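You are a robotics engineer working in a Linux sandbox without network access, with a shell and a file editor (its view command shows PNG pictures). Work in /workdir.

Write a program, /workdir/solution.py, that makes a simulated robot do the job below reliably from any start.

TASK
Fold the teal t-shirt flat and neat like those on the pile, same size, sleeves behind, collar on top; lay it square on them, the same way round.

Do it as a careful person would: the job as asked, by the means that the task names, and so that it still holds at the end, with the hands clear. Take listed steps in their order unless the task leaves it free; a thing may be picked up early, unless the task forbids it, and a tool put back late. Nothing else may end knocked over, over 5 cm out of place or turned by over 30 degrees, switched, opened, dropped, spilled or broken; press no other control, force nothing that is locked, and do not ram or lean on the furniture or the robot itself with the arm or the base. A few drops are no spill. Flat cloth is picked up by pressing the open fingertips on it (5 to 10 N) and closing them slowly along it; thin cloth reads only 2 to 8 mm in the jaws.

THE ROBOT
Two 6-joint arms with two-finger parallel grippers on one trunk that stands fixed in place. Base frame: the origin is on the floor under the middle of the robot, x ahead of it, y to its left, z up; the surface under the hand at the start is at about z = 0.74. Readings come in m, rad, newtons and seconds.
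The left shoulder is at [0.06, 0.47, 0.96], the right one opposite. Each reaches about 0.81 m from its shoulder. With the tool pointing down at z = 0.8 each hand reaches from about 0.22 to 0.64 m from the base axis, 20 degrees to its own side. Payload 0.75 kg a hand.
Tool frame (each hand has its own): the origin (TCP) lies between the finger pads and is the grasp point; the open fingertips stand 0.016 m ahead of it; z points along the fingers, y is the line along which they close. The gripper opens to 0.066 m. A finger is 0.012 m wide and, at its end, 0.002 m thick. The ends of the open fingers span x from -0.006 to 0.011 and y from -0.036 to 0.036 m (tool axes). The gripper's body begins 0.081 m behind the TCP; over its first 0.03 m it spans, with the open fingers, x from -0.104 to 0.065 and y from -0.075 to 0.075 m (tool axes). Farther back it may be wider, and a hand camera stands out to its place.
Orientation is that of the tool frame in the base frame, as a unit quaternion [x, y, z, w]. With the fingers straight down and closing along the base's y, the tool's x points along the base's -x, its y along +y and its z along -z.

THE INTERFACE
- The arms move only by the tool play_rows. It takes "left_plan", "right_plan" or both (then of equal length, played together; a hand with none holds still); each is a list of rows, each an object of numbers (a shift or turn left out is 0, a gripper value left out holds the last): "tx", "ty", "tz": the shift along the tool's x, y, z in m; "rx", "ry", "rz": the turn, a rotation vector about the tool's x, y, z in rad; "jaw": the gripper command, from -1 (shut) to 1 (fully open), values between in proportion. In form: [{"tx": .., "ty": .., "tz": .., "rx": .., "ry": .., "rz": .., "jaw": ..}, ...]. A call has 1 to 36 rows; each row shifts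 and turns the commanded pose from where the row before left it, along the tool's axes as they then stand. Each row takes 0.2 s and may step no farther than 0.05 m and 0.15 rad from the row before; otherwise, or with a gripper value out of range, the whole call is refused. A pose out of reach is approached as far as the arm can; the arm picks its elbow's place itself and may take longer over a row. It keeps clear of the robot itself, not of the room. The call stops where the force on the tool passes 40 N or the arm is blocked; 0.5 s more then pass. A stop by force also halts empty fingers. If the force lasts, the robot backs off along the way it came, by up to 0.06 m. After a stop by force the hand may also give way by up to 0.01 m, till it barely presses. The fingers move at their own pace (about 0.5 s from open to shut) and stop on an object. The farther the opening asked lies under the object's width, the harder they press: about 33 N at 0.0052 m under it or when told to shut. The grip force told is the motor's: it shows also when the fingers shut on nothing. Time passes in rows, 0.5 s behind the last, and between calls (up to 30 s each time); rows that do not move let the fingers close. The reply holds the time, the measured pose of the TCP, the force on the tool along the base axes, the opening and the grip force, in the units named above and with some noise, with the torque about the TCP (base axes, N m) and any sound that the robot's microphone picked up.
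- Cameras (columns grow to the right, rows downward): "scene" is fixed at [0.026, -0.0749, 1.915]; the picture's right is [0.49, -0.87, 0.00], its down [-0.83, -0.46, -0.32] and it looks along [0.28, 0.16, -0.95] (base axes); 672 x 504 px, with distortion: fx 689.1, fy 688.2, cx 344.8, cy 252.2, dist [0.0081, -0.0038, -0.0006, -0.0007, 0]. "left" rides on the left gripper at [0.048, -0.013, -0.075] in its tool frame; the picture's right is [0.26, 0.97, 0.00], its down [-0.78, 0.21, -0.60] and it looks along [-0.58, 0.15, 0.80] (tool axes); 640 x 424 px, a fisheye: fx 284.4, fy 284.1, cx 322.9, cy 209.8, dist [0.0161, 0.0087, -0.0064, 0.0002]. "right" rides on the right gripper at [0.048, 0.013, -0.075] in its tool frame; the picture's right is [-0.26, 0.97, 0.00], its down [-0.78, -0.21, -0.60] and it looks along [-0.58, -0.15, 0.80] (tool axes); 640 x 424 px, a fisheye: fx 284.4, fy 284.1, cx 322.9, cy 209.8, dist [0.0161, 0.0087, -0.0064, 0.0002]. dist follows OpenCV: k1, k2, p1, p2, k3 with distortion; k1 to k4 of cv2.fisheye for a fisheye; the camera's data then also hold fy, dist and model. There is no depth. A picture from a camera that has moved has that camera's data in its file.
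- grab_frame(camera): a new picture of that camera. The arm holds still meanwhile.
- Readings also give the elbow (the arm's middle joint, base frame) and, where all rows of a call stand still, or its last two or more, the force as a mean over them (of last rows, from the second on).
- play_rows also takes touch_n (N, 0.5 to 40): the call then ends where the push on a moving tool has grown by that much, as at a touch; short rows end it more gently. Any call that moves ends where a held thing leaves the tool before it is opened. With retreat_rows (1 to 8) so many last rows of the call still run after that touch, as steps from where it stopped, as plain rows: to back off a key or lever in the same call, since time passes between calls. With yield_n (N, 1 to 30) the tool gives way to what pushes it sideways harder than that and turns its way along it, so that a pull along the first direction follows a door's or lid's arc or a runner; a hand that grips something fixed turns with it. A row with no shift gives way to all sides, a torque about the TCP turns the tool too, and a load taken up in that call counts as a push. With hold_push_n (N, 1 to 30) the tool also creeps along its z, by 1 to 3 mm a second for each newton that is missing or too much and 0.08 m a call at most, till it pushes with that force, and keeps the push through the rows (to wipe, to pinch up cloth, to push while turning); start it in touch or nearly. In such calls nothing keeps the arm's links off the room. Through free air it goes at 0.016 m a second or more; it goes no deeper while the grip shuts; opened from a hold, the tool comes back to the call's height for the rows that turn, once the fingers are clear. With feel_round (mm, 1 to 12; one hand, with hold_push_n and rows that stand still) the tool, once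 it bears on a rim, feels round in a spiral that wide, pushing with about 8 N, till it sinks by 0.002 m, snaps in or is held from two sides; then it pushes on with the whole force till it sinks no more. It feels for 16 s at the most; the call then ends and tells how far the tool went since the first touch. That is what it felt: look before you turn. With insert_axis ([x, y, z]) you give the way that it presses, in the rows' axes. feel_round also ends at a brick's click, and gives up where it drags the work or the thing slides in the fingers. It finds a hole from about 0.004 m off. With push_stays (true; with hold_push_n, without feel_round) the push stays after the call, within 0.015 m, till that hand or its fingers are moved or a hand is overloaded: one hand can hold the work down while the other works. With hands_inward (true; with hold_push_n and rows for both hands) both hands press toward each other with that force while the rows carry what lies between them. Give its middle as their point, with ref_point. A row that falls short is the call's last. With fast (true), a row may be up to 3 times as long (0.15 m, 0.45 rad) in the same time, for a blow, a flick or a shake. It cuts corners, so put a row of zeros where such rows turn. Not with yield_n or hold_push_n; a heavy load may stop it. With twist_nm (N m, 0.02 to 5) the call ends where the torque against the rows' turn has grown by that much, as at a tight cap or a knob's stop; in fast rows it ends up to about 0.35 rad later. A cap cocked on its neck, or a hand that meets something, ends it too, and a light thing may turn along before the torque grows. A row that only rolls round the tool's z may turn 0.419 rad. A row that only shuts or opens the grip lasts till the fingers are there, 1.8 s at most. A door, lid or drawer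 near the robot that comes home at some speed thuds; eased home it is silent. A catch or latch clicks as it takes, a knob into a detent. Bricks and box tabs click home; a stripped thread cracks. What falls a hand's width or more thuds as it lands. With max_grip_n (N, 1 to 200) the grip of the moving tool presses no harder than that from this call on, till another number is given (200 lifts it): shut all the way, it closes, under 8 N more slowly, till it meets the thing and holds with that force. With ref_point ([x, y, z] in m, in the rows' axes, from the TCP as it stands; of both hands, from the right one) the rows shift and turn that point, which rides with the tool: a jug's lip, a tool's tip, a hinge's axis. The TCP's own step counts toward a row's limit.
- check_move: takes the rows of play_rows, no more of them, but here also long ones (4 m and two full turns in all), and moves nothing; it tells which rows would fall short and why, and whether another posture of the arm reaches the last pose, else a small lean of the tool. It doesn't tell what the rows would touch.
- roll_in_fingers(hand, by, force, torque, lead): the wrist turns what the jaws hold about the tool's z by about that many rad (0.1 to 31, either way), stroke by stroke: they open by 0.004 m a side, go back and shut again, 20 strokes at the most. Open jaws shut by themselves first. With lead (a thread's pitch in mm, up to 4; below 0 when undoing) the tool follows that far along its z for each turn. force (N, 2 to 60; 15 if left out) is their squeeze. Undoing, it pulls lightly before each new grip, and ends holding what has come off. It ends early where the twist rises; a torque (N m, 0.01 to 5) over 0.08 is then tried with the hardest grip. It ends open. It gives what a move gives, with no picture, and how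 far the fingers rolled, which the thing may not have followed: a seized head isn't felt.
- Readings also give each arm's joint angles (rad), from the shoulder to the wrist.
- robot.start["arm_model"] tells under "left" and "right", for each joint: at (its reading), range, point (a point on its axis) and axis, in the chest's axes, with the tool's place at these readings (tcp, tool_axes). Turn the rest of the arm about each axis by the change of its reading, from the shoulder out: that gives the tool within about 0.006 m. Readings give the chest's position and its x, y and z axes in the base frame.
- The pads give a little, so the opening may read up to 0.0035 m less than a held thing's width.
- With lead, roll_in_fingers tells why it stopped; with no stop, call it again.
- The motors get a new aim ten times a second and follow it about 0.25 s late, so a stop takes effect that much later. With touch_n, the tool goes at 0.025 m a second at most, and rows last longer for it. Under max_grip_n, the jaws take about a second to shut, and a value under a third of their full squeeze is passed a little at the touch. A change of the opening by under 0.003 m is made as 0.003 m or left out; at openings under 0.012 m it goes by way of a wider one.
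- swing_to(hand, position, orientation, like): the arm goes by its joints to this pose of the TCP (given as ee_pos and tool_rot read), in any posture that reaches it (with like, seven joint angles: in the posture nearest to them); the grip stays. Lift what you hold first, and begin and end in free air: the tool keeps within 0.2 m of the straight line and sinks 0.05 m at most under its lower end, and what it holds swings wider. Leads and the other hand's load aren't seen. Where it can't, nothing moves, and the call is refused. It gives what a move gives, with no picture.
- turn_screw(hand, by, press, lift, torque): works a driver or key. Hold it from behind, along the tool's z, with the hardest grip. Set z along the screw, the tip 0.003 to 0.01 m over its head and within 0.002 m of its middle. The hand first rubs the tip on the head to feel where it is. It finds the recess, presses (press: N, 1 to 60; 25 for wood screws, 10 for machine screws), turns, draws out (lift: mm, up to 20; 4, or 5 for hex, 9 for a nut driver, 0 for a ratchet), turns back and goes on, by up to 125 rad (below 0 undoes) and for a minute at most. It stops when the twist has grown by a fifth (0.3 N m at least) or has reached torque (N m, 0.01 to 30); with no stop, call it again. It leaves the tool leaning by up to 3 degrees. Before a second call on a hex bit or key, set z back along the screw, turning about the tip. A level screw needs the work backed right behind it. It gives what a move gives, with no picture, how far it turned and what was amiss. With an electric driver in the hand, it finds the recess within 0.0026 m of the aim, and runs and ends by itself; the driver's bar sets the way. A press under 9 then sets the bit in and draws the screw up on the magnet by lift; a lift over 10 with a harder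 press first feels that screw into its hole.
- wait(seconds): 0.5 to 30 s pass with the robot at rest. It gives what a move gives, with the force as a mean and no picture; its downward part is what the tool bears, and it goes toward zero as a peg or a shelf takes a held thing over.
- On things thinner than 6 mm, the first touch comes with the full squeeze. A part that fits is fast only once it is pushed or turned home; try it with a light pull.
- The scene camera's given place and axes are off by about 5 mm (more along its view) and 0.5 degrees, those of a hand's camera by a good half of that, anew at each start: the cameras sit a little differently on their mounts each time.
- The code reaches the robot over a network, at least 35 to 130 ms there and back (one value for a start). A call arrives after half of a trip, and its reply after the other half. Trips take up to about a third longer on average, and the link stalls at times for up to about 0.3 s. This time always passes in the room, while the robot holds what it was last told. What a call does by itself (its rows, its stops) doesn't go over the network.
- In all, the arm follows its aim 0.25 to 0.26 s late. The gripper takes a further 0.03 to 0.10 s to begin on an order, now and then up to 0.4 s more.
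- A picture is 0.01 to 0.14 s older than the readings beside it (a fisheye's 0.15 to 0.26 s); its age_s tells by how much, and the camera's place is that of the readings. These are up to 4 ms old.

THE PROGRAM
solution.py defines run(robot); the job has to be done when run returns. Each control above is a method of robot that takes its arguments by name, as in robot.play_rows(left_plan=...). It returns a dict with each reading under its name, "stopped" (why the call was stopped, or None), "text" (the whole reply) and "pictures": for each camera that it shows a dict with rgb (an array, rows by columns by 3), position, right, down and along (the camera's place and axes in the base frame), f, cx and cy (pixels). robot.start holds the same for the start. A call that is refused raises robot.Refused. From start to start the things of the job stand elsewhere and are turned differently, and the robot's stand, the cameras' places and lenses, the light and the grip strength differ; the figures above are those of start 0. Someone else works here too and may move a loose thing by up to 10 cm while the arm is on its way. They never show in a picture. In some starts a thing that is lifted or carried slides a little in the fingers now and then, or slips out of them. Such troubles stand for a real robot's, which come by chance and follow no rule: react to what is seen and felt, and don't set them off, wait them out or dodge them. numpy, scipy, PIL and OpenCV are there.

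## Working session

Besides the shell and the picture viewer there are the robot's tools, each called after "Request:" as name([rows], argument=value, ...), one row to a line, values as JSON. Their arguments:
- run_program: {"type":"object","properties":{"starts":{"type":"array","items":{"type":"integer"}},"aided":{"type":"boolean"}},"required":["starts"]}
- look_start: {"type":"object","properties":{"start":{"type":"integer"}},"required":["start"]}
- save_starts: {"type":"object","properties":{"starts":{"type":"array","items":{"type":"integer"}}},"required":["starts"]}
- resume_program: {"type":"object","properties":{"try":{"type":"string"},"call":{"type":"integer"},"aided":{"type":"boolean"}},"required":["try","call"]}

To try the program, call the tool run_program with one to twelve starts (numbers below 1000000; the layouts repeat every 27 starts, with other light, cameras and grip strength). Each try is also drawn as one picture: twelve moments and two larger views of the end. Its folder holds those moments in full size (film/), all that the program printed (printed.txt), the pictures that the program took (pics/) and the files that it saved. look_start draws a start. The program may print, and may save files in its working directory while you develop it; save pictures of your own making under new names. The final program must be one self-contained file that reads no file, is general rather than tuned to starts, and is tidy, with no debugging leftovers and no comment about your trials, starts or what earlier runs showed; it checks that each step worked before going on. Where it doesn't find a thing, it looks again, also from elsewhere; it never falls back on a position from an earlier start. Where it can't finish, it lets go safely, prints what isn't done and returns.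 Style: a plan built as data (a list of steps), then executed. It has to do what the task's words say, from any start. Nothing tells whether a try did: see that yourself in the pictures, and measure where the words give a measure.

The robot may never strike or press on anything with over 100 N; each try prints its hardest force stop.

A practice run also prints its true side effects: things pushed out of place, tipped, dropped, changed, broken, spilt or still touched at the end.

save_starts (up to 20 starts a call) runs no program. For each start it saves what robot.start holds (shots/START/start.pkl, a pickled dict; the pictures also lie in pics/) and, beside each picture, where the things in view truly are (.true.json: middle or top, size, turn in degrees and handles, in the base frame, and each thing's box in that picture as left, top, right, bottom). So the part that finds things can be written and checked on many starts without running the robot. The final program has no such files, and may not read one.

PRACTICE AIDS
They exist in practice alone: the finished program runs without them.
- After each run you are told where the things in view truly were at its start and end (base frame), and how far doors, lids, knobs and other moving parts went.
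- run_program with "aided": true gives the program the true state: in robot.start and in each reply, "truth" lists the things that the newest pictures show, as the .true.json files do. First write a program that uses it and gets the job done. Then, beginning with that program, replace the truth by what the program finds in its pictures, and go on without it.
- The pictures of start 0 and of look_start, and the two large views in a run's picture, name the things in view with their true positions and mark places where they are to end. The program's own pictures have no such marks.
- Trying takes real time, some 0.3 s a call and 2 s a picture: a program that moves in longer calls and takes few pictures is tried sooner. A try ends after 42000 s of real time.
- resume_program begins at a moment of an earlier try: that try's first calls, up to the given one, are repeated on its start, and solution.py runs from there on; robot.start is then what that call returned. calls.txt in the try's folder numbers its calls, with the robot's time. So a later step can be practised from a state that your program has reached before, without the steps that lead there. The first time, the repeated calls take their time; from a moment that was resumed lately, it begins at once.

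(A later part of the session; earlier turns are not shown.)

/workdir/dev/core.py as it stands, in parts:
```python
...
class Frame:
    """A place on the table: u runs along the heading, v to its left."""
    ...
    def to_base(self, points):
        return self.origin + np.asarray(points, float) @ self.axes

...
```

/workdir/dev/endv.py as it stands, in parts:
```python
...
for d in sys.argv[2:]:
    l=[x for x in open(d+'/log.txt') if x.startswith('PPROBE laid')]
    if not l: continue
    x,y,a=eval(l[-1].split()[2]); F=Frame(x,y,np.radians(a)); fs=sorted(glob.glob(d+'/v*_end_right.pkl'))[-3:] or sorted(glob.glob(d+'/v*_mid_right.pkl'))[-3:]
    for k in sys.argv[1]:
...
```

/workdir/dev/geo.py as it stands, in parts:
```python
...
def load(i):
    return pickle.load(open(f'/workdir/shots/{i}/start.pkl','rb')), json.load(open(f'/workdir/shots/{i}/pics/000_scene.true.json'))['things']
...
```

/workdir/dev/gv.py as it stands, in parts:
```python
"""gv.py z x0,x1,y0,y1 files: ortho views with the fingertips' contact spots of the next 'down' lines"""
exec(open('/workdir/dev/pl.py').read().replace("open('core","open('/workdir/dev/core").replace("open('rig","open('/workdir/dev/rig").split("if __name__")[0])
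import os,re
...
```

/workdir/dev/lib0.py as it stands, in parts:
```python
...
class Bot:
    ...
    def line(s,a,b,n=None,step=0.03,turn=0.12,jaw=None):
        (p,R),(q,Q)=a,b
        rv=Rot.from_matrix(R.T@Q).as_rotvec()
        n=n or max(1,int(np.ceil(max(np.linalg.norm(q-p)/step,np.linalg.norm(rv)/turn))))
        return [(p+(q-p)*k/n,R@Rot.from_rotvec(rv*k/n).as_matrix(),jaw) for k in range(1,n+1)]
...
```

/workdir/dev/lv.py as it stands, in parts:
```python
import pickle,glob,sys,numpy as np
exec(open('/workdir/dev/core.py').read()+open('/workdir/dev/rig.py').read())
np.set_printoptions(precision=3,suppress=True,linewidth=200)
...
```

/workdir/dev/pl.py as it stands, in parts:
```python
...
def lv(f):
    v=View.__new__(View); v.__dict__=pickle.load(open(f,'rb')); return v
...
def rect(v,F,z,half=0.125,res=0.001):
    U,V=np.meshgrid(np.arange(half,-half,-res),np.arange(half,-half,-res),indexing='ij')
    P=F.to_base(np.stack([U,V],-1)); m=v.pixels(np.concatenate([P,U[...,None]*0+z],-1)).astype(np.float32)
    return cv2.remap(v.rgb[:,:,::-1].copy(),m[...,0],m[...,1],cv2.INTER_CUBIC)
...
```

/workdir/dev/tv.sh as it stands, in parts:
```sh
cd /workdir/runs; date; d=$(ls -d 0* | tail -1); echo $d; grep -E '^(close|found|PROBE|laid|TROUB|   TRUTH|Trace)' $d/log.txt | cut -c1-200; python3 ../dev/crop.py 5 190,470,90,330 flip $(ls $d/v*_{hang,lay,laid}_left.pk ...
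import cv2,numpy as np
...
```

View /workdir/pics/e.png

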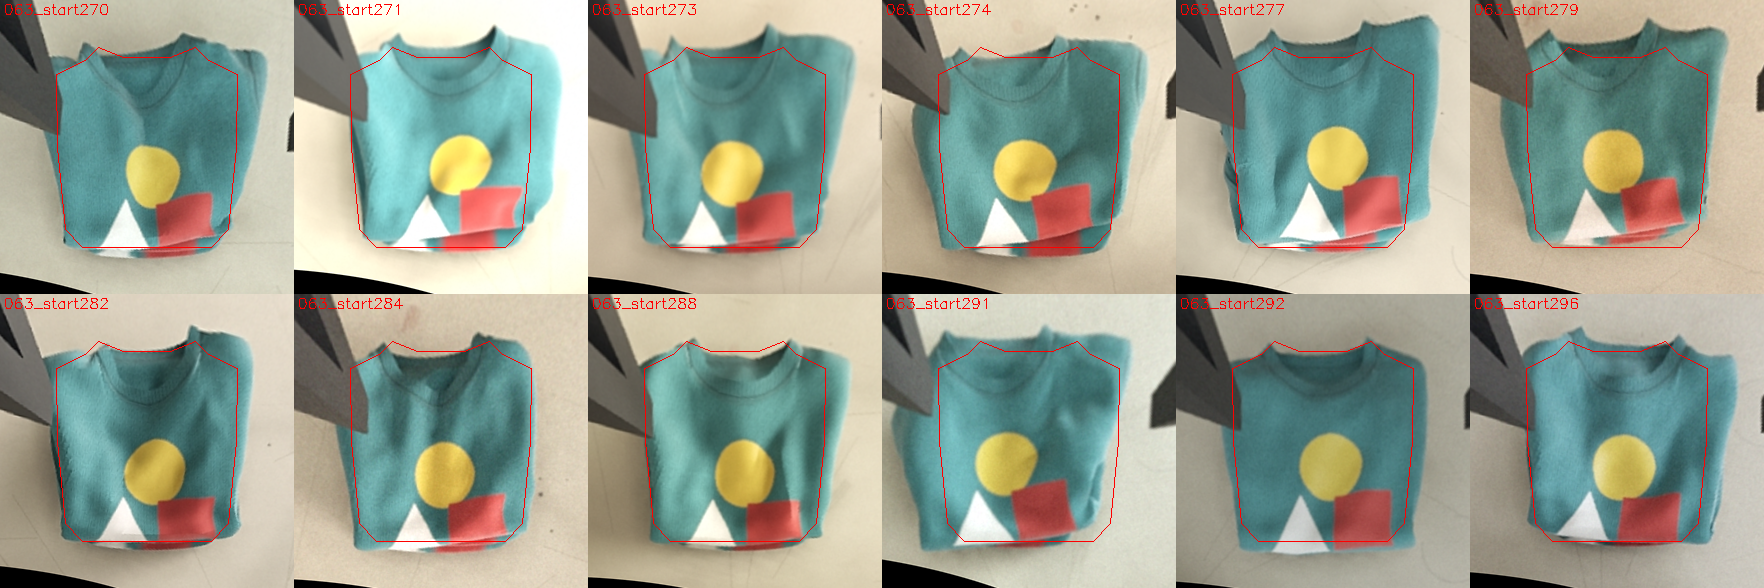

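```bash
cd /workdir/runs; for d in 063_start*; do echo "## $d"; grep -E '^(PROBE|TROUB|found|follow)' $d/log.txt | cut -c1-200; done
```

```text
## 063_start270
found (0.304,0.038,-0.7) [300. 300. 300. 300. -10.] 581 583 stray 0
follow (0.298,-0.036,1.1) (0.305,-0.035,0.0) 132 147
PROBE open (7,-42,22) (1,139,3) (274,206,3) (261,39,14) (338,-5,2) top 26
found (0.295,-0.033,-0.4) [300. 300.  82.  73. -10.] 471 489 stray 0
follow (0.299,0.030,-0.0) (0.305,0.035,0.0) 116 142
PROBE open (7,-42,22) (10,41,21) (265,-40,14) (257,47,13) (335,9,2) top 27
found (0.294,0.034,0.9) [ 77.  71.  85.  74. -10.] 419 451 stray 0
found (0.256,0.001,-0.6) [ 77.  83.  82.  63. -10.] 369 437 stray 0
follow (0.331,0.004,-1.0) (0.336,-0.000,-0.6) 133 148
PROBE lift (10,-41,21) (15,37,18) (198,-35,119) (207,44,112) (244,13,154) top 169
found (0.672,0.001,-179.6) [ 76.  76.  78.  84. 190.] 228 310 stray 0
PROBE half (331,35,15) (325,-35,13) (286,-3,12) (292,28,5) (357,-7,6) top 43
found (0.341,0.044,-6.9) [ 76.  73.  76.  89. 178.] 219 300 stray 1
PROBE round (319,35,14) (312,-35,12) (272,-8,9) (279,26,5) (343,-5,2) top 40
## 063_start271
found (0.303,0.036,-0.3) [300. 300. 300. 300. -10.] 580 622 stray 0
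follow (0.298,-0.037,1.7) (0.305,-0.035,0.0) 171 178
PROBE open (11,-45,10) (-3,138,2) (268,210,3) (260,42,10) (334,-1,2) top 27
found (0.294,-0.035,0.4) [300. 300.  82.  77. -10.] 476 524 stray 0
follow (0.298,0.032,-0.5) (0.305,0.035,0.0) 136 161
PROBE open (14,-55,10) (4,37,19) (261,-38,13) (257,50,8) (333,15,2) top 26
found (0.294,0.025,2.3) [ 78.  71.  86.  77. -10.] 417 478 stray 0
found (0.253,-0.001,-0.0) [ 82.  81.  86.  65. -10.] 390 472 stray 0
follow (0.329,0.006,1.3) (0.333,-0.001,-0.0) 114 147
PROBE lift (14,-50,10) (6,49,19) (189,-37,114) (209,43,121) (241,6,166) top 173
found (0.659,0.021,-178.1) [ 81.  87.  71.  77. 181.] 236 329 stray 0
PROBE half (316,57,7) (323,-44,15) (294,-32,7) (292,-33,24) (351,-2,2) top 35
found (0.340,0.061,-13.0) [ 80.  87.  59.  82. 176.] 242 337 stray 0
found (0.335,0.004,-0.5) [ 83.  89.  53.  82. 176.] 238 339 stray 0
PROBE round (308,67,7) (314,-32,15) (287,-20,6) (282,-19,25) (340,7,2) top 33
## 063_start273
found (0.305,0.037,-0.1) [300. 300. 300. 300. -10.] 573 575 stray 0
follow (0.300,-0.035,0.6) (0.305,-0.035,0.0) 140 186
PROBE open (10,-53,23) (-6,127,4) (265,198,3) (253,37,15) (328,-14,2) top 35
found (0.294,-0.039,-0.2) [300. 300.  81.  69. -10.] 424 491 stray 0
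follow (0.302,0.030,-0.3) (0.305,0.035,0.0) 76 188
PROBE open (11,-54,13) (10,24,17) (266,-39,16) (252,46,11) (331,1,2) top 32
found (0.301,0.023,-0.4) [ 79.  91.  79.  58. -10.] 369 444 stray 0
found (0.237,-0.009,2.6) [ 80.  81.  78.  68. -10.] 349 446 stray 0
follow (0.316,-0.004,2.5) (0.317,-0.005,2.6) 102 132
PROBE lift (7,-47,13) (11,34,14) (193,-35,126) (205,42,113) (241,0,165) top 172
found (0.650,0.017,-176.5) [ 76.  82.  76.  81. 186.] 238 307 stray 0
PROBE half (327,48,11) (321,-33,9) (310,6,5) (294,-22,26) (357,5,4) top 39
found (0.336,0.028,-5.2) [ 81.  81.  73.  84. 177.] 236 323 stray 1
PROBE round (313,41,12) (303,-41,9) (292,-1,5) (277,-28,23) (339,-1,2) top 39
TROUBLE a move was cut short
found (0.336,0.026,-4.9) [ 83.  81.  70.  84. 177.] 238 330 stray 1
TROUBLE a move was cut short
found (0.336,0.026,-4.8) [ 84.  81.  70.  84. 177.] 238 327 stray 3
## 063_start274
found (0.303,0.044,-2.5) [300. 300. 300. 300. -10.] 487 615 stray 0
follow (0.302,-0.035,0.8) (0.305,-0.035,0.0) 164 224
PROBE open (23,-40,10) (5,137,3) (275,210,3) (267,34,11) (343,0,2) top 25
found (0.299,-0.034,0.0) [300. 300.  81.  81. -10.] 490 530 stray 0
follow (0.300,0.028,-0.3) (0.305,0.035,0.0) 122 234
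PROBE open (19,-46,9) (22,46,19) (271,-35,12) (264,40,9) (340,11,2) top 27
found (0.295,0.029,0.9) [ 76.  73.  86.  82. -10.] 428 487 stray 0
found (0.257,0.008,-1.3) [ 78.  84.  85.  71. -10.] 398 477 stray 0
follow (0.332,0.005,-1.5) (0.337,0.006,-1.3) 123 159
PROBE lift (21,-44,9) (25,48,19) (214,-33,117) (221,38,107) (249,15,153) top 167
found (0.670,-0.001,-181.6) [ 79.  87.  74.  85. 186.] 252 337 stray 0
PROBE half (317,47,9) (316,-55,15) (287,33,12) (289,-24,9) (351,1,6) top 41
found (0.343,0.037,-6.4) [ 79.  86.  71.  86. 174.] 231 306 stray 6
PROBE round (317,53,8) (313,-48,15) (284,38,8) (289,-17,10) (348,7,2) top 38
## 063_start277
found (0.304,0.025,1.6) [300. 300. 300. 300. -10.] 578 601 stray 0
follow (0.301,-0.035,0.3) (0.305,-0.035,0.0) 145 163
PROBE open (11,-49,18) (-6,135,2) (263,206,3) (255,33,12) (333,-3,2) top 31
found (0.300,-0.036,-0.0) [300. 300.  87.  79. -10.] 486 515 stray 0
follow (0.300,0.028,0.5) (0.305,0.035,0.0) 118 140
PROBE open (1,-60,20) (6,41,19) (258,-38,14) (248,38,10) (328,8,2) top 29
found (0.296,0.026,1.9) [ 80.  73.  91.  78. -10.] 429 465 stray 0
found (0.256,0.006,-0.5) [ 81.  82.  91.  68. -10.] 395 455 stray 0
follow (0.331,0.006,0.1) (0.336,0.005,-0.5) 134 162
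PROBE lift (1,-64,18) (6,43,20) (193,-36,123) (201,34,113) (234,6,168) top 173
found (0.657,0.011,-177.3) [ 77.  86.  82.  93. 179.] 265 343 stray 0
PROBE half (330,64,16) (317,-58,15) (301,17,11) (290,-34,15) (353,-6,2) top 41
found (0.341,0.041,-7.5) [ 73.  93.  75.  96. 171.] 222 320 stray 0
found (0.339,0.021,-3.1) [ 74.  97.  71.  95. 170.] 235 325 stray 0
PROBE round (307,73,14) (294,-52,15) (278,24,6) (270,-27,12) (335,0,2) top 36
TROUBLE the cloth slipped from a hand
found (0.331,0.056,-10.2) [ 70.  98.  78.  90. 175.] 183 311 stray 0
## 063_start279
found (0.305,0.041,-1.4) [300. 300. 300. 300. -10.] 512 588 stray 0
follow (0.303,-0.036,0.6) (0.305,-0.035,0.0) 131 186
PROBE open (1,-45,18) (-7,132,3) (263,200,3) (258,23,13) (327,-12,2) top 25
found (0.298,-0.036,-0.5) [300. 300.  81.  78. -10.] 395 426 stray 0
follow (0.303,0.032,-0.9) (0.305,0.035,0.0) 102 195
PROBE open (0,-46,18) (10,32,18) (262,-48,14) (259,28,10) (329,-5,2) top 27
found (0.297,0.036,-1.1) [ 72.  76.  85.  80. -10.] 359 395 stray 0
found (0.250,0.006,0.7) [ 69.  76.  86.  80. -10.] 359 398 stray 0
follow (0.333,0.007,1.0) (0.330,0.007,0.7) 145 152
PROBE lift (-3,-52,13) (3,22,15) (195,-46,130) (198,20,118) (225,-7,174) top 176
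found (0.667,0.019,-177.4) [ 88.  88.  64.  73. 187.] 263 335 stray 0
PROBE half (339,46,11) (328,-26,12) (325,-31,14) (311,1,5) (355,7,4) top 43
found (0.331,0.013,-3.4) [ 82.  96.  59.  74. 178.] 185 247 stray 0
PROBE round (316,37,11) (304,-34,12) (302,-38,13) (286,-5,5) (335,-3,2) top 39
## 063_start282
found (0.301,0.034,0.4) [300. 300. 300. 300. -10.] 592 598 stray 0
follow (0.299,-0.036,1.0) (0.305,-0.035,0.0) 148 169
PROBE open (10,-40,14) (-1,134,2) (269,204,3) (259,42,18) (334,-7,2) top 24
found (0.294,-0.037,-0.4) [300. 300.  81.  70. -10.] 489 533 stray 0
follow (0.297,0.034,-1.2) (0.305,0.035,0.0) 101 120
PROBE open (14,-43,13) (10,27,19) (266,-45,16) (258,57,9) (336,12,2) top 32
found (0.296,0.024,0.7) [ 80.  80.  78.  61. -10.] 404 491 stray 0
found (0.252,-0.009,0.7) [ 82.  86.  75.  56. -10.] 392 469 stray 0
follow (0.323,-0.004,1.6) (0.332,-0.008,0.7) 125 153
PROBE lift (14,-26,13) (11,36,14) (189,-32,123) (213,54,122) (246,12,165) top 172
found (0.656,0.005,-177.2) [ 65.  64.  84.  93. 184.] 205 292 stray 0
PROBE half (318,20,12) (318,-39,12) (274,-70,17) (292,-52,26) (350,-15,3) top 40
found (0.343,0.066,-10.7) [ 73.  61.  85.  92. 178.] 199 303 stray 3
found (0.338,0.009,0.7) [ 78.  72.  79.  85. 177.] 215 306 stray 0
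PROBE round (308,31,8) (311,-30,12) (267,-59,17) (285,-36,26) (342,-4,2) top 37
## 063_start284
found (0.304,0.042,-1.1) [300. 300. 300. 300. -10.] 529 620 stray 0
follow (0.302,-0.036,0.1) (0.305,-0.035,0.0) 166 214
PROBE open (1,-31,23) (-4,136,3) (265,208,3) (257,36,15) (331,-2,2) top 30
found (0.299,-0.038,-0.6) [300. 300.  75.  77. -10.] 481 536 stray 0
follow (0.301,0.026,0.3) (0.305,0.035,0.0) 107 175
PROBE open (2,-39,23) (6,49,18) (263,-37,15) (254,44,10) (331,10,2) top 29
found (0.300,0.020,0.2) [ 81.  86.  76.  65. -10.] 413 488 stray 0
found (0.253,-0.007,-0.3) [ 88.  92.  75.  56. -10.] 379 468 stray 0
follow (0.328,-0.007,-0.3) (0.333,-0.008,-0.3) 133 152
PROBE lift (4,-27,20) (4,63,17) (191,-20,118) (206,55,112) (235,22,168) top 171
found (0.668,0.003,-176.9) [ 73.  64.  85.  97. 187.] 274 331 stray 0
PROBE half (332,15,17) (331,-66,12) (276,-51,19) (310,-22,7) (353,-19,10) top 42
found (0.338,0.040,-5.8) [ 77.  70.  81.  90. 178.] 234 324 stray 0
PROBE round (315,32,10) (315,-50,12) (262,-35,12) (293,-3,6) (335,-1,6) top 44
## 063_start288
found (0.300,0.037,-1.3) [300. 300. 300. 300. -10.] 497 605 stray 0
follow (0.299,-0.038,1.0) (0.305,-0.035,0.0) 116 157
PROBE open (12,-35,17) (-2,138,2) (267,209,3) (254,35,17) (336,-1,2) top 27
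found (0.296,-0.037,0.1) [300. 300.  84.  76. -10.] 468 516 stray 0
follow (0.295,0.033,-0.8) (0.305,0.035,0.0) 85 159
PROBE open (9,-61,11) (4,36,20) (262,-39,11) (250,42,14) (334,14,2) top 28
found (0.294,0.021,3.5) [ 82.  70.  88.  76. -10.] 377 447 stray 0
found (0.255,0.005,-0.9) [ 83.  80.  91.  64. -10.] 331 430 stray 0
follow (0.329,0.006,-0.8) (0.335,0.004,-0.9) 115 143
PROBE lift (4,-50,10) (7,48,20) (201,-36,119) (207,43,105) (243,12,159) top 169
found (0.668,0.001,-179.7) [ 79.  79.  73.  85. 186.] 238 321 stray 0
PROBE half (337,42,10) (329,-53,15) (311,14,6) (286,-37,19) (356,-9,3) top 35
found (0.343,0.037,-5.7) [ 73.  79.  64.  92. 176.] 196 290 stray 0
PROBE round (321,49,8) (312,-43,15) (293,21,5) (273,-28,14) (338,0,4) top 32
## 063_start291
found (0.303,0.028,1.2) [300. 300. 300. 300. -10.] 579 603 stray 0
follow (0.300,-0.036,0.9) (0.305,-0.035,0.0) 145 156
PROBE open (4,-52,14) (-4,129,3) (268,194,3) (258,25,11) (331,-17,2) top 24
found (0.296,-0.036,-0.6) [300. 300.  85.  75. -10.] 480 502 stray 0
follow (0.298,0.033,-0.4) (0.305,0.035,0.0) 115 147
PROBE open (10,-54,14) (8,35,20) (256,-55,17) (263,35,7) (336,-3,2) top 25
found (0.299,0.033,0.6) [ 74.  70.  87.  77. -10.] 417 460 stray 0
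found (0.246,0.002,2.1) [ 77.  64.  84.  82. -10.] 401 448 stray 0
follow (0.327,0.014,3.3) (0.326,0.005,2.1) 125 145
PROBE lift (7,-52,14) (5,38,19) (179,-64,111) (204,15,124) (240,-22,166) top 181
found (0.646,0.034,-177.9) [ 89.  91.  73.  74. 174.] 262 335 stray 0
PROBE half (314,57,13) (312,-33,14) (289,28,13) (285,-5,14) (349,5,2) top 37
found (0.339,0.060,-14.0) [ 86.  87.  64.  81. 176.] 221 291 stray 0
found (0.334,0.001,-0.2) [ 90.  88.  57.  81. 174.] 243 301 stray 0
PROBE round (301,39,12) (300,-49,13) (275,10,9) (275,-20,18) (339,-10,2) top 38
TROUBLE a move was cut short
found (0.334,-0.002,0.2) [ 93.  88.  52.  81. 174.] 247 303 stray 0
TROUBLE the shirt does not lie square on the pile
TROUBLE the shirt does not lie square on the pile
TROUBLE the shirt does not lie square on the pile
## 063_start292
found (0.303,0.030,0.3) [300. 300. 300. 300. -10.] 579 591 stray 0
follow (0.303,-0.033,-0.4) (0.305,-0.035,0.0) 139 160
PROBE open (11,-55,14) (2,128,2) (274,200,3) (261,40,16) (340,-10,2) top 26
found (0.302,-0.037,-0.3) [300. 300.  85.  68. -10.] 448 497 stray 0
follow (0.296,0.032,-0.3) (0.305,0.035,0.0) 98 134
PROBE open (10,-57,11) (12,36,16) (266,-52,18) (260,52,12) (342,5,2) top 22
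found (0.297,0.025,1.2) [ 82.  75.  86.  60. -10.] 407 452 stray 0
found (0.255,-0.000,-0.1) [ 85.  80.  82.  55. -10.] 394 445 stray 0
follow (0.331,-0.011,-0.3) (0.335,-0.001,-0.1) 125 151
PROBE lift (9,-45,10) (12,44,15) (187,-34,124) (204,60,109) (246,21,168) top 173
found (0.661,-0.018,-180.0) [ 70.  73.  85.  90. 183.] 261 323 stray 0
PROBE half (322,37,9) (315,-49,13) (282,27,10) (275,-32,10) (344,-8,2) top 36
found (0.341,0.041,-7.2) [ 69.  77.  77.  89. 175.] 229 303 stray 0
found (0.334,0.017,-0.8) [ 75.  78.  75.  88. 174.] 235 305 stray 0
PROBE round (317,36,7) (310,-47,12) (272,26,6) (271,-32,9) (346,-10,2) top 37
## 063_start296
found (0.304,0.029,1.0) [300. 300. 300. 300. -10.] 581 587 stray 0
follow (0.299,-0.035,1.2) (0.305,-0.035,0.0) 141 158
PROBE open (13,-43,12) (-5,137,2) (265,208,3) (258,38,15) (331,-4,2) top 35
found (0.296,-0.035,0.3) [300. 300.  84.  76. -10.] 479 507 stray 0
follow (0.300,0.031,-1.1) (0.305,0.035,0.0) 114 137
PROBE open (11,-42,12) (2,46,15) (264,-33,14) (259,44,10) (332,6,2) top 31
found (0.300,0.033,0.4) [ 79.  71.  88.  83. -10.] 417 460 stray 0
found (0.253,0.014,0.4) [ 73.  63.  94.  90. -10.] 388 445 stray 0
follow (0.329,0.016,0.7) (0.333,0.015,0.4) 130 153
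PROBE lift (11,-51,10) (4,39,15) (198,-46,125) (210,22,119) (229,-14,173) top 176
found (0.661,0.007,-180.5) [ 89.  89.  75.  80. 182.] 272 332 stray 0
PROBE half (327,43,10) (326,-48,10) (311,16,12) (297,-29,14) (355,5,2) top 34
found (0.335,0.034,-5.4) [ 89.  80.  71.  91. 176.] 227 305 stray 0
PROBE round (309,45,10) (305,-48,9) (290,18,8) (278,-25,12) (336,5,3) top 31
```

```bash
cd /workdir; ls shots | head -3; cat shots/0/pics/000_scene.true.json 2>/dev/null | head -120 || ls shots/0/pics
```

```text
0
1
10
{"time_s": 0.0, "things": [{"name": "teal t-shirt", "centre": [0.407, 0.119, 0.742], "corners": [[0.518, 0.316, 0.743], [0.241, 0.273, 0.745], [0.21, 0.006, 0.742], [0.47, -0.099, 0.743]], "top_z": 0.749, "own_corners": [[0.21, 0.006, 0.742], [0.241, 0.273, 0.745], [0.518, 0.316, 0.743], [0.47, -0.099, 0.743]], "lies_open": 1.0, "neck": [0.566, 0.1, 0.742], "box": [236, 143, 446, 364]}, {"name": "folded teal t-shirt", "centre": [0.454, -0.296, 0.77], "size": [0.163, 0.178, 0.02], "yaw": -77.0, "tilt": 0, "foot_top_z": [0.76, 0.78], "box": [540, 266, 636, 376]}, {"name": "folded teal t-shirt", "centre": [0.454, -0.299, 0.75], "size": [0.163, 0.178, 0.02], "yaw": -79.0, "tilt": 0, "foot_top_z": [0.738, 0.762], "box": [567, 316, 635, 383]}]}
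```

```bash
cd /workdir/runs; cat ../dev/vm.py; cat ../dev/pl.py | head -40; ls 063_start274 | head -150 | tr '\n' ' '
```

```text
"""vm.py COLS [crop=x0,x1,y0,y1] files: montage of saved views; scene views are drawn top-down"""
import sys,pickle,cv2,numpy as np,os
sys.path.insert(0,'/workdir/dev')
from core import View
cols=int(sys.argv[1]); fs=sys.argv[2:]; crop=(0.17,0.72,-0.3,0.3); z=0.745; W=1500//cols
while '=' in fs[0]:
    k,v=fs.pop(0).split('=')
    if k=='crop': crop=tuple(map(float,v.split(',')))
    if k=='z': z=float(v)
    if k=='w': W=int(v)
ims=[]
for f in fs:
    orth=f.endswith(':o'); f=f[:-2] if orth else f
    raw=f.endswith(':r'); f=f[:-2] if raw else f
    if f.endswith('.png'): im=cv2.imread(f); im=cv2.resize(im,(W,int(im.shape[0]*W/im.shape[1])),interpolation=cv2.INTER_AREA)
    else:
        v=View.__new__(View); v.__dict__=pickle.load(open(f,'rb'))
        if (v.name=='scene' or orth) and not raw:
            res=(crop[3]-crop[2])/W; X,Y=np.meshgrid(np.arange(crop[1],crop[0],-res),crop[3]-np.arange(W)*res,indexing='ij')
            m=v.pixels(np.stack([X,Y,X*0+z],-1)).astype(np.float32); im=cv2.remap(v.rgb[:,:,::-1].copy(),m[...,0],m[...,1],cv2.INTER_CUBIC)
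            for k in np.arange(-1,1,0.1):
                r=int((crop[1]-k)/res); c=int((crop[3]-k)/res)
                cv2.line(im,(0,r),(8,r),(0,0,255)); cv2.putText(im,'%.1f'%k,(9,r+4),0,0.35,(0,0,255)); cv2.line(im,(c,im.shape[0]-8),(c,im.shape[0]),(0,0,255)); cv2.putText(im,'%.1f'%k,(c-10,im.shape[0]-10),0,0.35,(0,0,255))
        else: im=cv2.resize(v.rgb[:,:,::-1],(W,int(v.rgb.shape[0]*W/v.rgb.shape[1])),interpolation=cv2.INTER_AREA)
    im=np.ascontiguousarray(im); cv2.putText(im,os.path.dirname(f).split('/')[-1][4:]+' '+os.path.basename(f)[:-4],(5,14),0,0.45,(0,0,255),1); ims.append(im)
while len(ims)%cols: ims.append(ims[0]*0)
rows=[]
for i in range(0,len(ims),cols):
    h=max(x.shape[0] for x in ims[i:i+cols]); rows.append(np.hstack([np.pad(x,((0,h-x.shape[0]),(0,0),(0,0))) for x in ims[i:i+cols]]))
cv2.imwrite('/workdir/pics/m.png',np.vstack(rows))
import sys,pickle,glob,re
exec(open('core.py').read()); exec(open('rig.py').read())
np.set_printoptions(precision=3,suppress=True,linewidth=200)
def lv(f):
    v=View.__new__(View); v.__dict__=pickle.load(open(f,'rb')); return v
def pile_truth(d):
    l=[x for x in open(d+'/log.txt') if x.startswith('PILE')][0]; T=eval(l[5:]); t=max(T,key=lambda t:t['centre'][2])
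    return Frame(*t['centre'][:2],np.radians(t['yaw']+90))
def rect(v,F,z,half=0.125,res=0.001):
    U,V=np.meshgrid(np.arange(half,-half,-res),np.arange(half,-half,-res),indexing='ij')
    P=F.to_base(np.stack([U,V],-1)); m=v.pixels(np.concatenate([P,U[...,None]*0+z],-1)).astype(np.float32)
    return cv2.remap(v.rgb[:,:,::-1].copy(),m[...,0],m[...,1],cv2.INTER_CUBIC)
if __name__=='__main__':
    rows=[]
    for pair in ((2,3),(7,9),(18,22),(23,26)):
        r=[]
        for s in pair:
            d=f'../runs/015_start{s}'; F=pile_truth(d)
            for f in sorted(glob.glob(d+'/v*_pile_right.pkl')):
                im=rect(lv(f),F,0.772); cv2.rectangle(im,(125-82,125-89),(125+82,125+89),(0,0,255),1); cv2.putText(im,str(s),(3,14),0,0.5,(0,0,255)); r.append(im)
        rows.append(np.hstack(r))
    cv2.imwrite('../pics/m.png',np.vstack(rows))
calls.txt film film.png log.txt pics printed.txt snap_check_stack.pkl snap_fetch_pile.pkl snap_fold_in_half.pkl snap_fold_sideFalse.pkl snap_fold_sideTrue.pkl snap_lay_on_pile.pkl snap_make_room.pkl snap_return_pile.pkl snap_survey.pkl snap_turn_round.pkl solution.py v001_survey_scene.pkl v002_survey_left.pkl v003_survey_left.pkl v004_survey_right.pkl v005_survey_right.pkl v006_survey_left.pkl v007_survey_left.pkl v008_survey_left.pkl v009_survey_left.pkl v010_survey_left.pkl v011_survey_left.pkl v012_survey_right.pkl v013_survey_right.pkl v014_survey_right.pkl v015_survey_right.pkl v016_survey_right.pkl v017_survey_right.pkl v018_survey_scene.pkl v019_survey_left.pkl v020_survey_right.pkl v021_pile_right.pkl v022_pile_right.pkl v023_over_right.pkl v024_pile_right.pkl v025_pile_right.pkl v026_over_left.pkl v027_over_right.pkl v028_look_left.pkl v029_look_right.pkl v030_look_scene.pkl v031_over_left.pkl v032_over_right.pkl v033_drag_scene.pkl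 v034_drag_left.pkl v035_drag_right.pkl v036_look_left.pkl v037_look_right.pkl v038_look_scene.pkl v039_over_left.pkl v040_over_right.pkl v041_drag_scene.pkl v042_drag_left.pkl v043_drag_right.pkl v044_look_left.pkl v045_look_right.pkl v046_look_scene.pkl v047_over_left.pkl v048_look_left.pkl v049_look_right.pkl v050_look_scene.pkl v051_over_left.pkl v052_over_right.pkl v053_lift_scene.pkl v054_lift_left.pkl v055_lift_right.pkl v056_look_left.pkl v057_look_right.pkl v058_look_scene.pkl v059_over_left.pkl v060_look_left.pkl v061_look_right.pkl v062_look_scene.pkl v063_pile_right.pkl v064_pile_right.pkl v065_over_right.pkl v066_pile_right.pkl v067_pile_right.pkl v068_over_left.pkl v069_over_right.pkl v070_lay_left.pkl v071_lay_right.pkl v072_lay_left.pkl v073_lay_right.pkl v074_lay_left.pkl v075_lay_right.pkl v076_pile_right.pkl v077_pile_right.pkl v078_pile_right.pkl v079_over_left.pkl v080_pile_right.pkl v081_pile_right.pkl v082_over_right.pkl v083_pile_right.pkl v084_pile_right.pkl v085_end_right.pkl v086_end_right.pkl v087_end_right.pkl 
```

```bash
cd /workdir/dev; cat > stg.py <<'EOF'
"""stg.py dirs: the shirt at each stage, in its own frame, from both hands"""
exec(open('/workdir/dev/pl.py').read().replace("open('core","open('/workdir/dev/core").replace("open('rig","open('/workdir/dev/rig").split("if __name__")[0])
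rows=[]; R=0.001
def lab(im,t):
    im=np.ascontiguousarray(im)
    for v in (-0.0815,0.0815): cv2.line(im,(int((0.125-v)/R),0),(int((0.125-v)/R),im.shape[0]),(0,0,255),1)
    cv2.putText(im,t,(3,14),0,0.45,(0,0,255)); return im
def both(fl,fr,F,z,flip):
    a,b=rect(lv(fl),F,z,res=R),rect(lv(fr),F,z,res=R)
    if flip: a,b=b,a
    a=a.copy(); a[:,125:]=b[:,125:]; return a[:250,:250]
for d in sys.argv[1:]:
    L=open(d+'/log.txt').read(); found=[eval(m) for m in re.findall(r'\nfound (\([^)]*\))',L)]
    fl,fr=sorted(glob.glob(d+'/v*_look_left.pkl')),sorted(glob.glob(d+'/v*_look_right.pkl')); r=[]
    for step,u,z in (('fold_sideFalse',0.11,0.752),('fold_sideFalse',0.26,0.755),('fold_in_half',0.27,0.765),('turn_round',0.265,0.765)):
        if 'SNAP '+step not in L: r.append(np.zeros((250,250,3),np.uint8)); continue
        k=L[:L.index('SNAP '+step)].count('\nfound')-1; x,y,a=found[k]; F=Frame(x,y,np.radians(a)); F=Frame(*F.to_base((u,0)),F.heading)
        r.append(lab(both(fl[k],fr[k],F,z,abs(a)>90),d.split('start')[1]+' '+step))
    l=[x for x in L.split('\n') if x.startswith('PPROBE laid')]
    fs=sorted(glob.glob(d+'/v*_end_right.pkl'))[-3:]
    for k in (0,1,2):
        if l and fs:
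            x,y,a=eval(l[-1].split()[2]); r.append(lab(rect(lv(fs[k]),Frame(x,y,np.radians(a)),0.802,res=R)[:250,:250],'end'))
        else: r.append(np.zeros((250,250,3),np.uint8))
    rows.append(np.hstack(r))
cv2.imwrite('/workdir/pics/s.png',np.vstack(rows))
EOF
cd ../runs; python3 ../dev/stg.py 063_start274 063_start277 063_start291 063_start273 063_start292
```

```text
(no output)
```

View /workdir/pics/s.png

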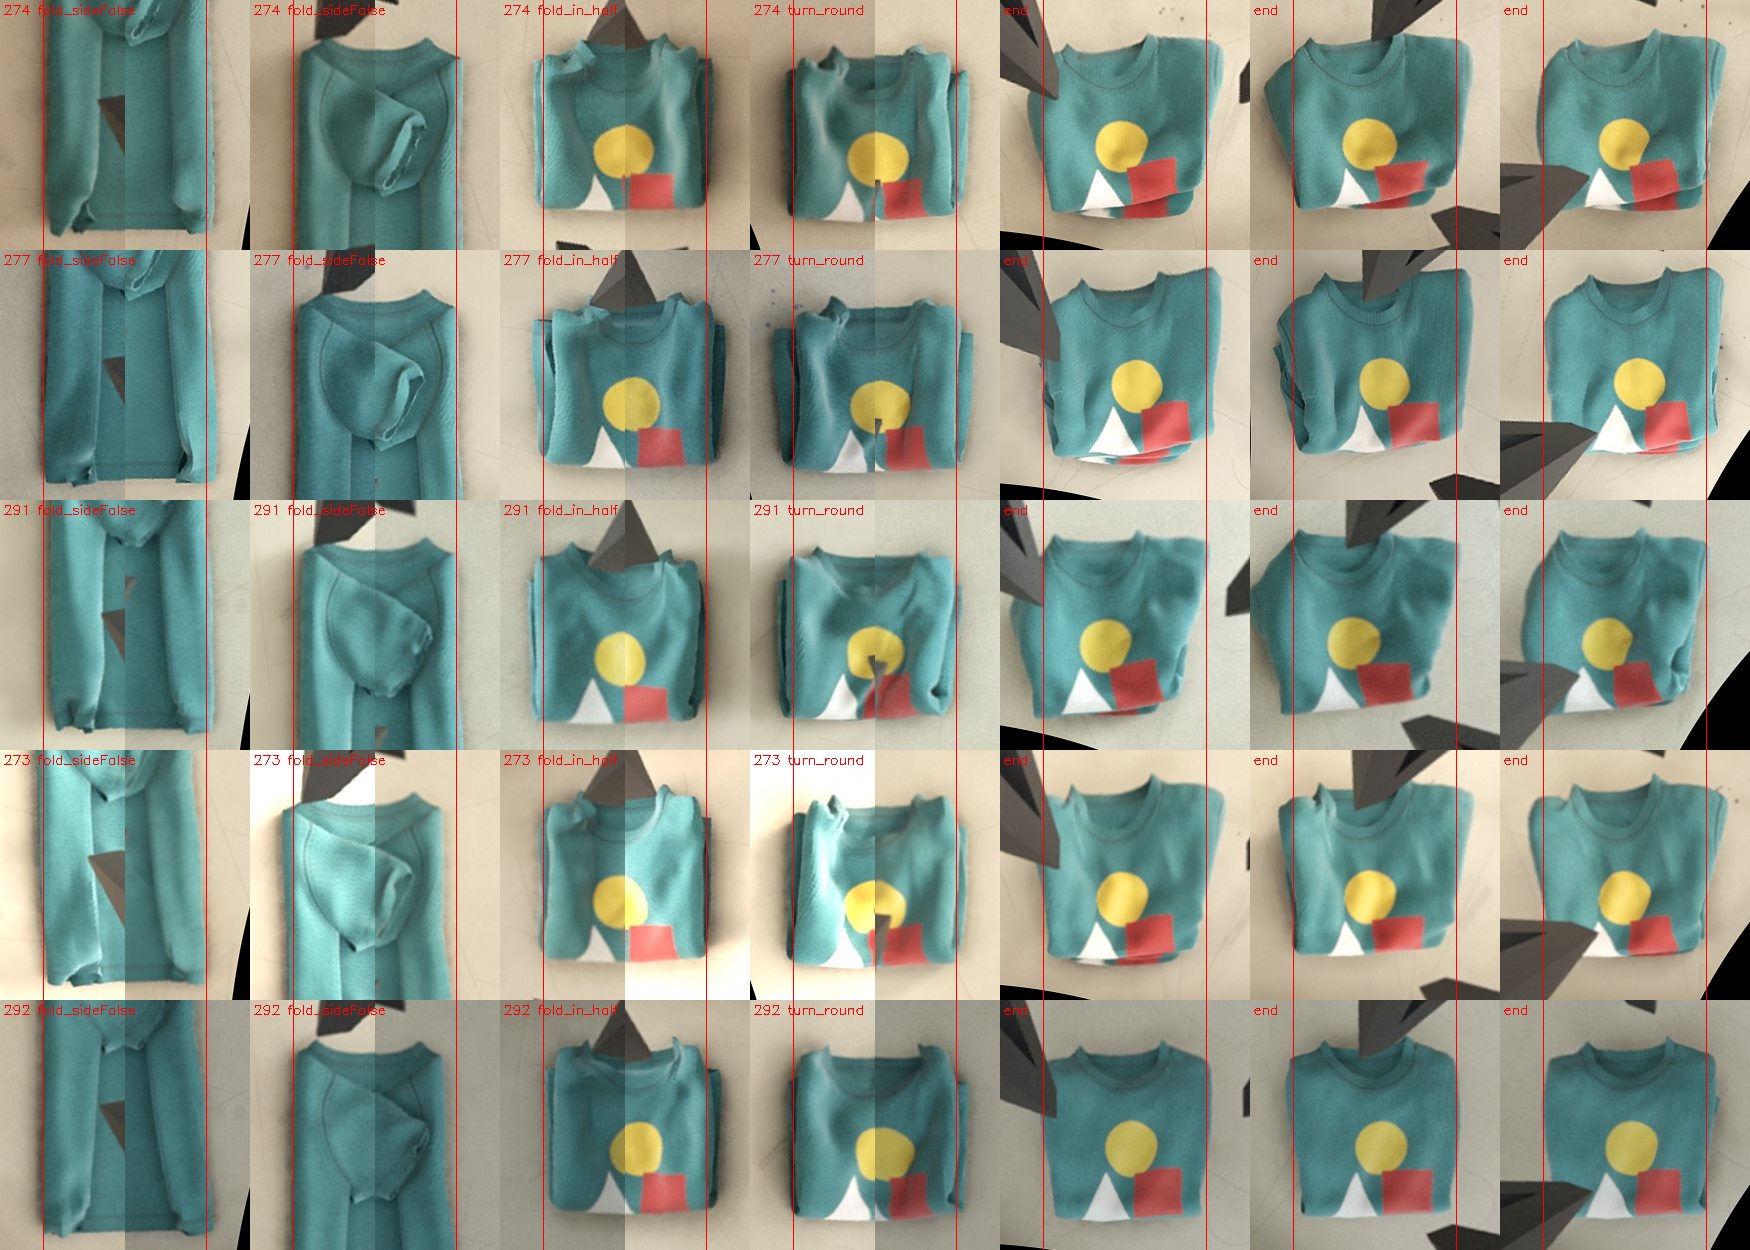

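```bash
cd /workdir/runs; for d in 063_start*; do echo "## $d $(grep -m1 '^folded' $d/log.txt)"; awk '/===== put/{f=1} f' $d/log.txt | grep -E '^(pushed|folded|PPROBE)' | cut -c1-80 | sed 's/ (.[0-9]*,[-0-9]*,[-0-9]*) .*//' | tr '\n' ';' | sed 's/;pushed/\npushed/g'; echo; done
```

```text
## 063_start270 folded (0.454,-0.299,14.1)
pushed left (0.384,0.030,-6.6) (0.392,-0.079,3.9) (0.421,-0.186,14.4);folded (0.430,-0.192,3.0);PPROBE pile (0.423,-0.183,13.0) low(0,3,0)
pushed right (0.422,-0.184,9.5) (0.438,-0.242,9.5) (0.455,-0.301,9.5);folded (0.463,-0.318,-3.1);PPROBE pile (0.456,-0.307,7.0) low(0,2,2);PPROBE laid (0.456,-0.307,7.0) low(0,2,2);
## 063_start271 folded (0.439,-0.396,-31.2)
pushed left (0.376,0.008,-2.2) (0.399,-0.088,16.7) (0.437,-0.179,16.7);folded (0.438,-0.195,9.9);PPROBE pile (0.425,-0.179,16.0) low(11,3,0)
pushed right (0.435,-0.185,15.3) (0.450,-0.237,4.5) (0.454,-0.290,-6.3);folded (0.457,-0.312,-13.4);PPROBE pile (0.449,-0.291,-7.0) low(9,-5,1)
pushed right (0.459,-0.301,-8.0) (0.453,-0.350,-18.0) (0.438,-0.398,-27.9);folded (0.430,-0.421,-34.5);PPROBE pile (0.429,-0.396,-29.0) low(10,-4,1);PPROBE laid (0.429,-0.396,-29.0) low(10,-4,1);
## 063_start273 folded (0.391,-0.222,-0.8)
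pushed left (0.377,0.020,-5.2) (0.379,-0.085,-5.2) (0.389,-0.189,4.8);folded (0.393,-0.204,-4.1);PPROBE pile (0.385,-0.193,3.0) low(-1,1,0)
pushed right (0.387,-0.192,3.0) (0.389,-0.208,1.4) (0.391,-0.223,-0.1);folded (0.400,-0.246,-8.4);PPROBE pile (0.390,-0.235,-1.0) low(-3,-2,0);PPROBE laid (0.390,-0.235,-1.0) low(-3,-2,0);
## 063_start274 folded (0.377,-0.230,-6.9)
pushed left (0.382,0.031,-6.6) (0.380,-0.079,-6.6) (0.379,-0.190,-6.6);folded (0.370,-0.210,-18.4);PPROBE pile (0.363,-0.195,-14.0) low(9,-1,0)
pushed right (0.373,-0.200,-14.5) (0.371,-0.216,-11.4) (0.370,-0.231,-8.4);folded (0.355,-0.263,-20.1);PPROBE pile (0.348,-0.248,-15.0) low(9,0,0);PPROBE laid (0.348,-0.248,-15.0) low(9,0,0);
## 063_start277 folded (0.410,-0.480,34.1)
pushed left (0.374,0.048,-9.6) (0.366,-0.071,-9.6) (0.371,-0.190,1.8);folded (0.385,-0.209,-0.5);PPROBE pile (0.365,-0.197,0.0) low(-4,2,-2)
pushed right (0.371,-0.198,-0.3) (0.374,-0.271,-7.6) (0.367,-0.343,-14.9);folded (0.374,-0.372,-16.3);PPROBE pile (0.357,-0.356,-16.0) low(-1,-4,-2)
pushed right (0.364,-0.357,-16.1) (0.368,-0.424,10.8) (0.402,-0.481,37.7);folded (0.427,-0.505,33.5);PPROBE pile (0.402,-0.500,34.0) low(-5,2,-1);PPROBE laid (0.402,-0.500,34.0) low(-5,2,-1);
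## 063_start279 folded (0.597,-0.264,29.9)
pushed left (0.371,0.018,-3.7) (0.402,-0.080,26.1) (0.471,-0.157,46.0);folded (0.484,-0.168,39.9);PPROBE pile (0.467,-0.170,42.0) low(-7,6,2)
pushed right (0.476,-0.166,40.4) (0.537,-0.217,48.3) (0.594,-0.272,32.4);folded (0.610,-0.289,26.7);PPROBE pile (0.592,-0.291,28.0) low(-5,7,3);PPROBE laid (0.592,-0.291,28.0) low(-5,7,3);
## 063_start282 folded (0.508,-0.291,-30.4)
pushed left (0.379,0.004,-0.8) (0.403,-0.090,17.7) (0.456,-0.171,36.2);folded (0.459,-0.177,32.5);PPROBE pile (0.457,-0.168,36.0) low(-5,-3,-1)
pushed right (0.452,-0.171,32.6) (0.481,-0.232,5.5) (0.478,-0.298,-21.5);folded (0.481,-0.312,-19.2);PPROBE pile (0.479,-0.304,-18.0) low(0,-10,0);PPROBE laid (0.479,-0.304,-18.0) low(0,-10,0);
## 063_start284 folded (0.508,-0.242,23.4)
pushed left (0.383,0.025,-5.6) (0.403,-0.080,14.9) (0.459,-0.172,35.5);folded (0.460,-0.181,36.7);PPROBE pile (0.460,-0.177,35.0) low(-5,5,0)
pushed right (0.459,-0.185,34.8) (0.483,-0.215,31.1) (0.505,-0.246,27.3);folded (0.517,-0.257,29.1);PPROBE pile (0.517,-0.252,27.0) low(-2,6,1);PPROBE laid (0.517,-0.252,27.0) low(-2,6,1);
## 063_start288 folded (0.329,-0.325,7.9)
pushed left (0.385,0.025,-6.3) (0.365,-0.080,-26.9) (0.336,-0.183,-16.6);folded (0.339,-0.190,-23.9);PPROBE pile (0.340,-0.179,-17.0) low(-2,-12,1)
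pushed right (0.340,-0.181,-16.6) (0.331,-0.254,-9.3) (0.337,-0.327,5.4);folded (0.337,-0.343,-2.0);PPROBE pile (0.334,-0.332,4.0) low(0,0,1);PPROBE laid (0.334,-0.332,4.0) low(0,0,1);
## 063_start291 folded (0.466,-0.414,-24.8)
pushed left (0.372,0.003,-2.1) (0.393,-0.090,16.3) (0.437,-0.177,25.6);folded (0.442,-0.199,13.6);PPROBE pile (0.432,-0.204,20.0) low(-3,10,-4)
pushed right (0.438,-0.190,17.0) (0.457,-0.244,11.2) (0.472,-0.300,5.5);folded (0.472,-0.324,-0.4);PPROBE pile (0.460,-0.328,5.0) low(-6,10,-4)
pushed right (0.470,-0.314,2.9) (0.474,-0.365,-7.3) (0.466,-0.415,-22.7);folded (0.464,-0.439,-23.4);PPROBE pile (0.451,-0.440,-18.0) low(-6,3,-4);PPROBE laid (0.451,-0.440,-18.0) low(-6,3,-4);
## 063_start292 folded (0.405,-0.407,41.5)
pushed left (0.377,0.005,-3.0) (0.366,-0.092,-21.7) (0.340,-0.185,-21.7);folded (0.339,-0.196,-25.4);PPROBE pile (0.343,-0.188,-24.0) low(-1,-8,1)
pushed right (0.344,-0.189,-23.7) (0.335,-0.246,-6.2) (0.344,-0.303,11.3);folded (0.338,-0.322,5.4);PPROBE pile (0.339,-0.313,7.0) low(-1,3,2)
pushed right (0.339,-0.313,7.2) (0.364,-0.366,30.8) (0.403,-0.409,42.6);folded (0.409,-0.431,37.1);PPROBE pile (0.405,-0.422,38.0) low(-6,-2,2);PPROBE laid (0.405,-0.422,38.0) low(-6,-2,2);
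## 063_start296 folded (0.343,-0.525,-10.0)
pushed left (0.373,0.024,-5.9) (0.383,-0.082,4.3) (0.393,-0.189,-5.9);folded (0.389,-0.204,-8.6);PPROBE pile (0.387,-0.183,-5.0) low(-2,-8,-2)
pushed right (0.392,-0.188,-5.2) (0.386,-0.274,-13.9) (0.368,-0.359,-22.6);folded (0.360,-0.382,-25.8);PPROBE pile (0.363,-0.363,-22.0) low(0,-8,-1)
pushed right (0.367,-0.367,-22.3) (0.349,-0.447,-14.2) (0.344,-0.528,-6.0);folded (0.337,-0.555,-9.8);PPROBE pile (0.337,-0.534,-6.0) low(-1,-8,0);PPROBE laid (0.337,-0.534,-6.0) low(-1,-8,0);
```

```bash
cd /workdir/runs; grep -E '^(folded|PPROBE pile|=====|drift)' 063_start279/log.txt | cut -c1-90 | head -24; python3 - <<'EOF'
import json,glob,os
for s in range(27):
    f=f'/workdir/shots/{s}/pics/000_scene.true.json'
    if os.path.exists(f):
        T=json.load(open(f))['things']; print(s,[(t['centre'][:2],t['yaw']+90) for t in T if t['name'].startswith('folded')])
EOF
ls 063_start279/pics | head -5; cat 063_start279/printed.txt
```

```text
===== find the shirt and the pile 0
folded (0.597,-0.264,29.9)
===== make room for the folding 0
drift 0.004472135954999645 227
folded (0.597,-0.398,29.9)
PPROBE pile (0.585,-0.402,28.0) low(-2,-4,-3) (-49,481,-38) (62,726,-35) (338,681,-37) (16
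===== fold the side by the pile 0
===== fold the other side 0
===== fold the shirt in half 0
===== turn it the pile's way round 0
===== bring the pile up to it 0
folded (0.597,-0.399,30.0)
drift 0.0044721359549996465 179
folded (0.371,0.018,-3.7)
PPROBE pile (0.365,0.016,-5.0) low(-2,-13,-3) (281,39,-29) (271,-32,-28) (269,-36,-27) (25
===== lay it on the pile 0
===== have it lie square 0
folded (0.376,0.011,-4.2)
===== put the pile back in its place 0
drift 0.014142135623731076 137
folded (0.484,-0.168,39.9)
PPROBE pile (0.467,-0.170,42.0) low(-7,6,2) (60,83,8) (68,-38,12) (60,-41,10) (49,34,5) (8
drift 0.009732920294632547 57
folded (0.610,-0.289,26.7)
0 [([0.454, -0.296], 13.0), ([0.454, -0.299], 11.0)]
1 [([0.444, -0.388], -32.0), ([0.436, -0.393], -34.0)]
2 [([0.537, -0.288], -21.0), ([0.53, -0.3], -23.0)]
3 [([0.387, -0.222], -2.0), ([0.384, -0.233], -5.0)]
4 [([0.383, -0.227], -8.0), ([0.378, -0.242], -10.0)]
5 [([0.369, -0.343], 22.0), ([0.369, -0.346], 19.0)]
6 [([0.392, -0.375], 31.0), ([0.393, -0.382], 28.0)]
7 [([0.403, -0.478], 33.0), ([0.404, -0.487], 30.0)]
8 [([0.386, -0.332], -16.0), ([0.381, -0.347], -19.0)]
9 []
10 [([0.412, -0.413], -11.0), ([0.406, -0.428], -14.0)]
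11 [([0.376, -0.403], 2.0), ([0.374, -0.411], 0.0)]
12 [([0.509, -0.287], -31.0), ([0.501, -0.292], -34.0)]
13 [([0.508, -0.481], 5.0), ([0.508, -0.488], 2.0)]
14 [([0.507, -0.236], 23.0), ([0.507, -0.239], 20.0)]
15 [([0.449, -0.253], -8.0), ([0.444, -0.268], -11.0)]
16 [([0.426, -0.334], 26.0), ([0.427, -0.338], 24.0)]
17 [([0.451, -0.363], -11.0), ([0.446, -0.378], -13.0)]
18 [([0.328, -0.321], 7.0), ([0.328, -0.326], 4.0)]
19 [([0.351, -0.272], 4.0), ([0.35, -0.279], 2.0)]
20 [([0.366, -0.314], 2.0), ([0.363, -0.323], -1.0)]
21 [([0.457, -0.418], -27.0), ([0.45, -0.426], -29.0)]
22 [([0.404, -0.407], 40.0), ([0.405, -0.417], 37.0)]
23 [([0.351, -0.44], 17.0), ([0.351, -0.444], 15.0)]
24 [([0.421, -0.265], 9.0), ([0.421, -0.269], 6.0)]
25 [([0.432, -0.287], 20.0), ([0.432, -0.29], 17.0)]
26 [([0.34, -0.521], -10.0), ([0.335, -0.536], -13.0)]
000_left.json
000_left.png
000_right.json
000_right.png
000_scene.json
The shirt lies folded on the pile.
```

```bash
cd /workdir/runs; for f in /workdir/shots/9/pics/*.true.json; do echo $f; python3 -c "
import json,sys
print([(t['name'],t['centre'],t.get('yaw')) for t in json.load(open('$f'))['things']])"; done; for d in *_start*; do s=${d#*start}; if [ $((s%27)) = 9 ]; then echo "$d $(grep -m1 -E '^(PILE|folded)' $d/log.txt | cut -c1-300)"; fi; done; ls 063_start279/pics | grep true | head
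```

```text
/workdir/shots/9/pics/000_left.true.json
[('teal t-shirt', [0.489, 0.145, 0.742], None)]
/workdir/shots/9/pics/000_right.true.json
[('teal t-shirt', [0.489, 0.145, 0.742], None)]
/workdir/shots/9/pics/000_scene.true.json
[('teal t-shirt', [0.489, 0.145, 0.742], None)]
015_start9 PILE [{'name': 'folded teal t-shirt', 'centre': [0.585, -0.268, 0.77], 'size': [0.163, 0.178, 0.02], 'yaw': -62.0, 'tilt': 0, 'foot_top_z': [0.76, 0.78]}, {'name': 'folded teal t-shirt', 'centre': [0.586, -0.273, 0.75], 'size': [0.163, 0.178, 0.02], 'yaw': -65.0, 'tilt': 0, 'foot_top_z': [0.738, 0.7
016_start9 
018_start9 
029_start9 
038_start9 folded (0.598,-0.265,29.7)
040_start9 folded (0.598,-0.265,29.5)
041_start9 folded (0.598,-0.265,29.6)
063_start279 folded (0.597,-0.264,29.9)
```

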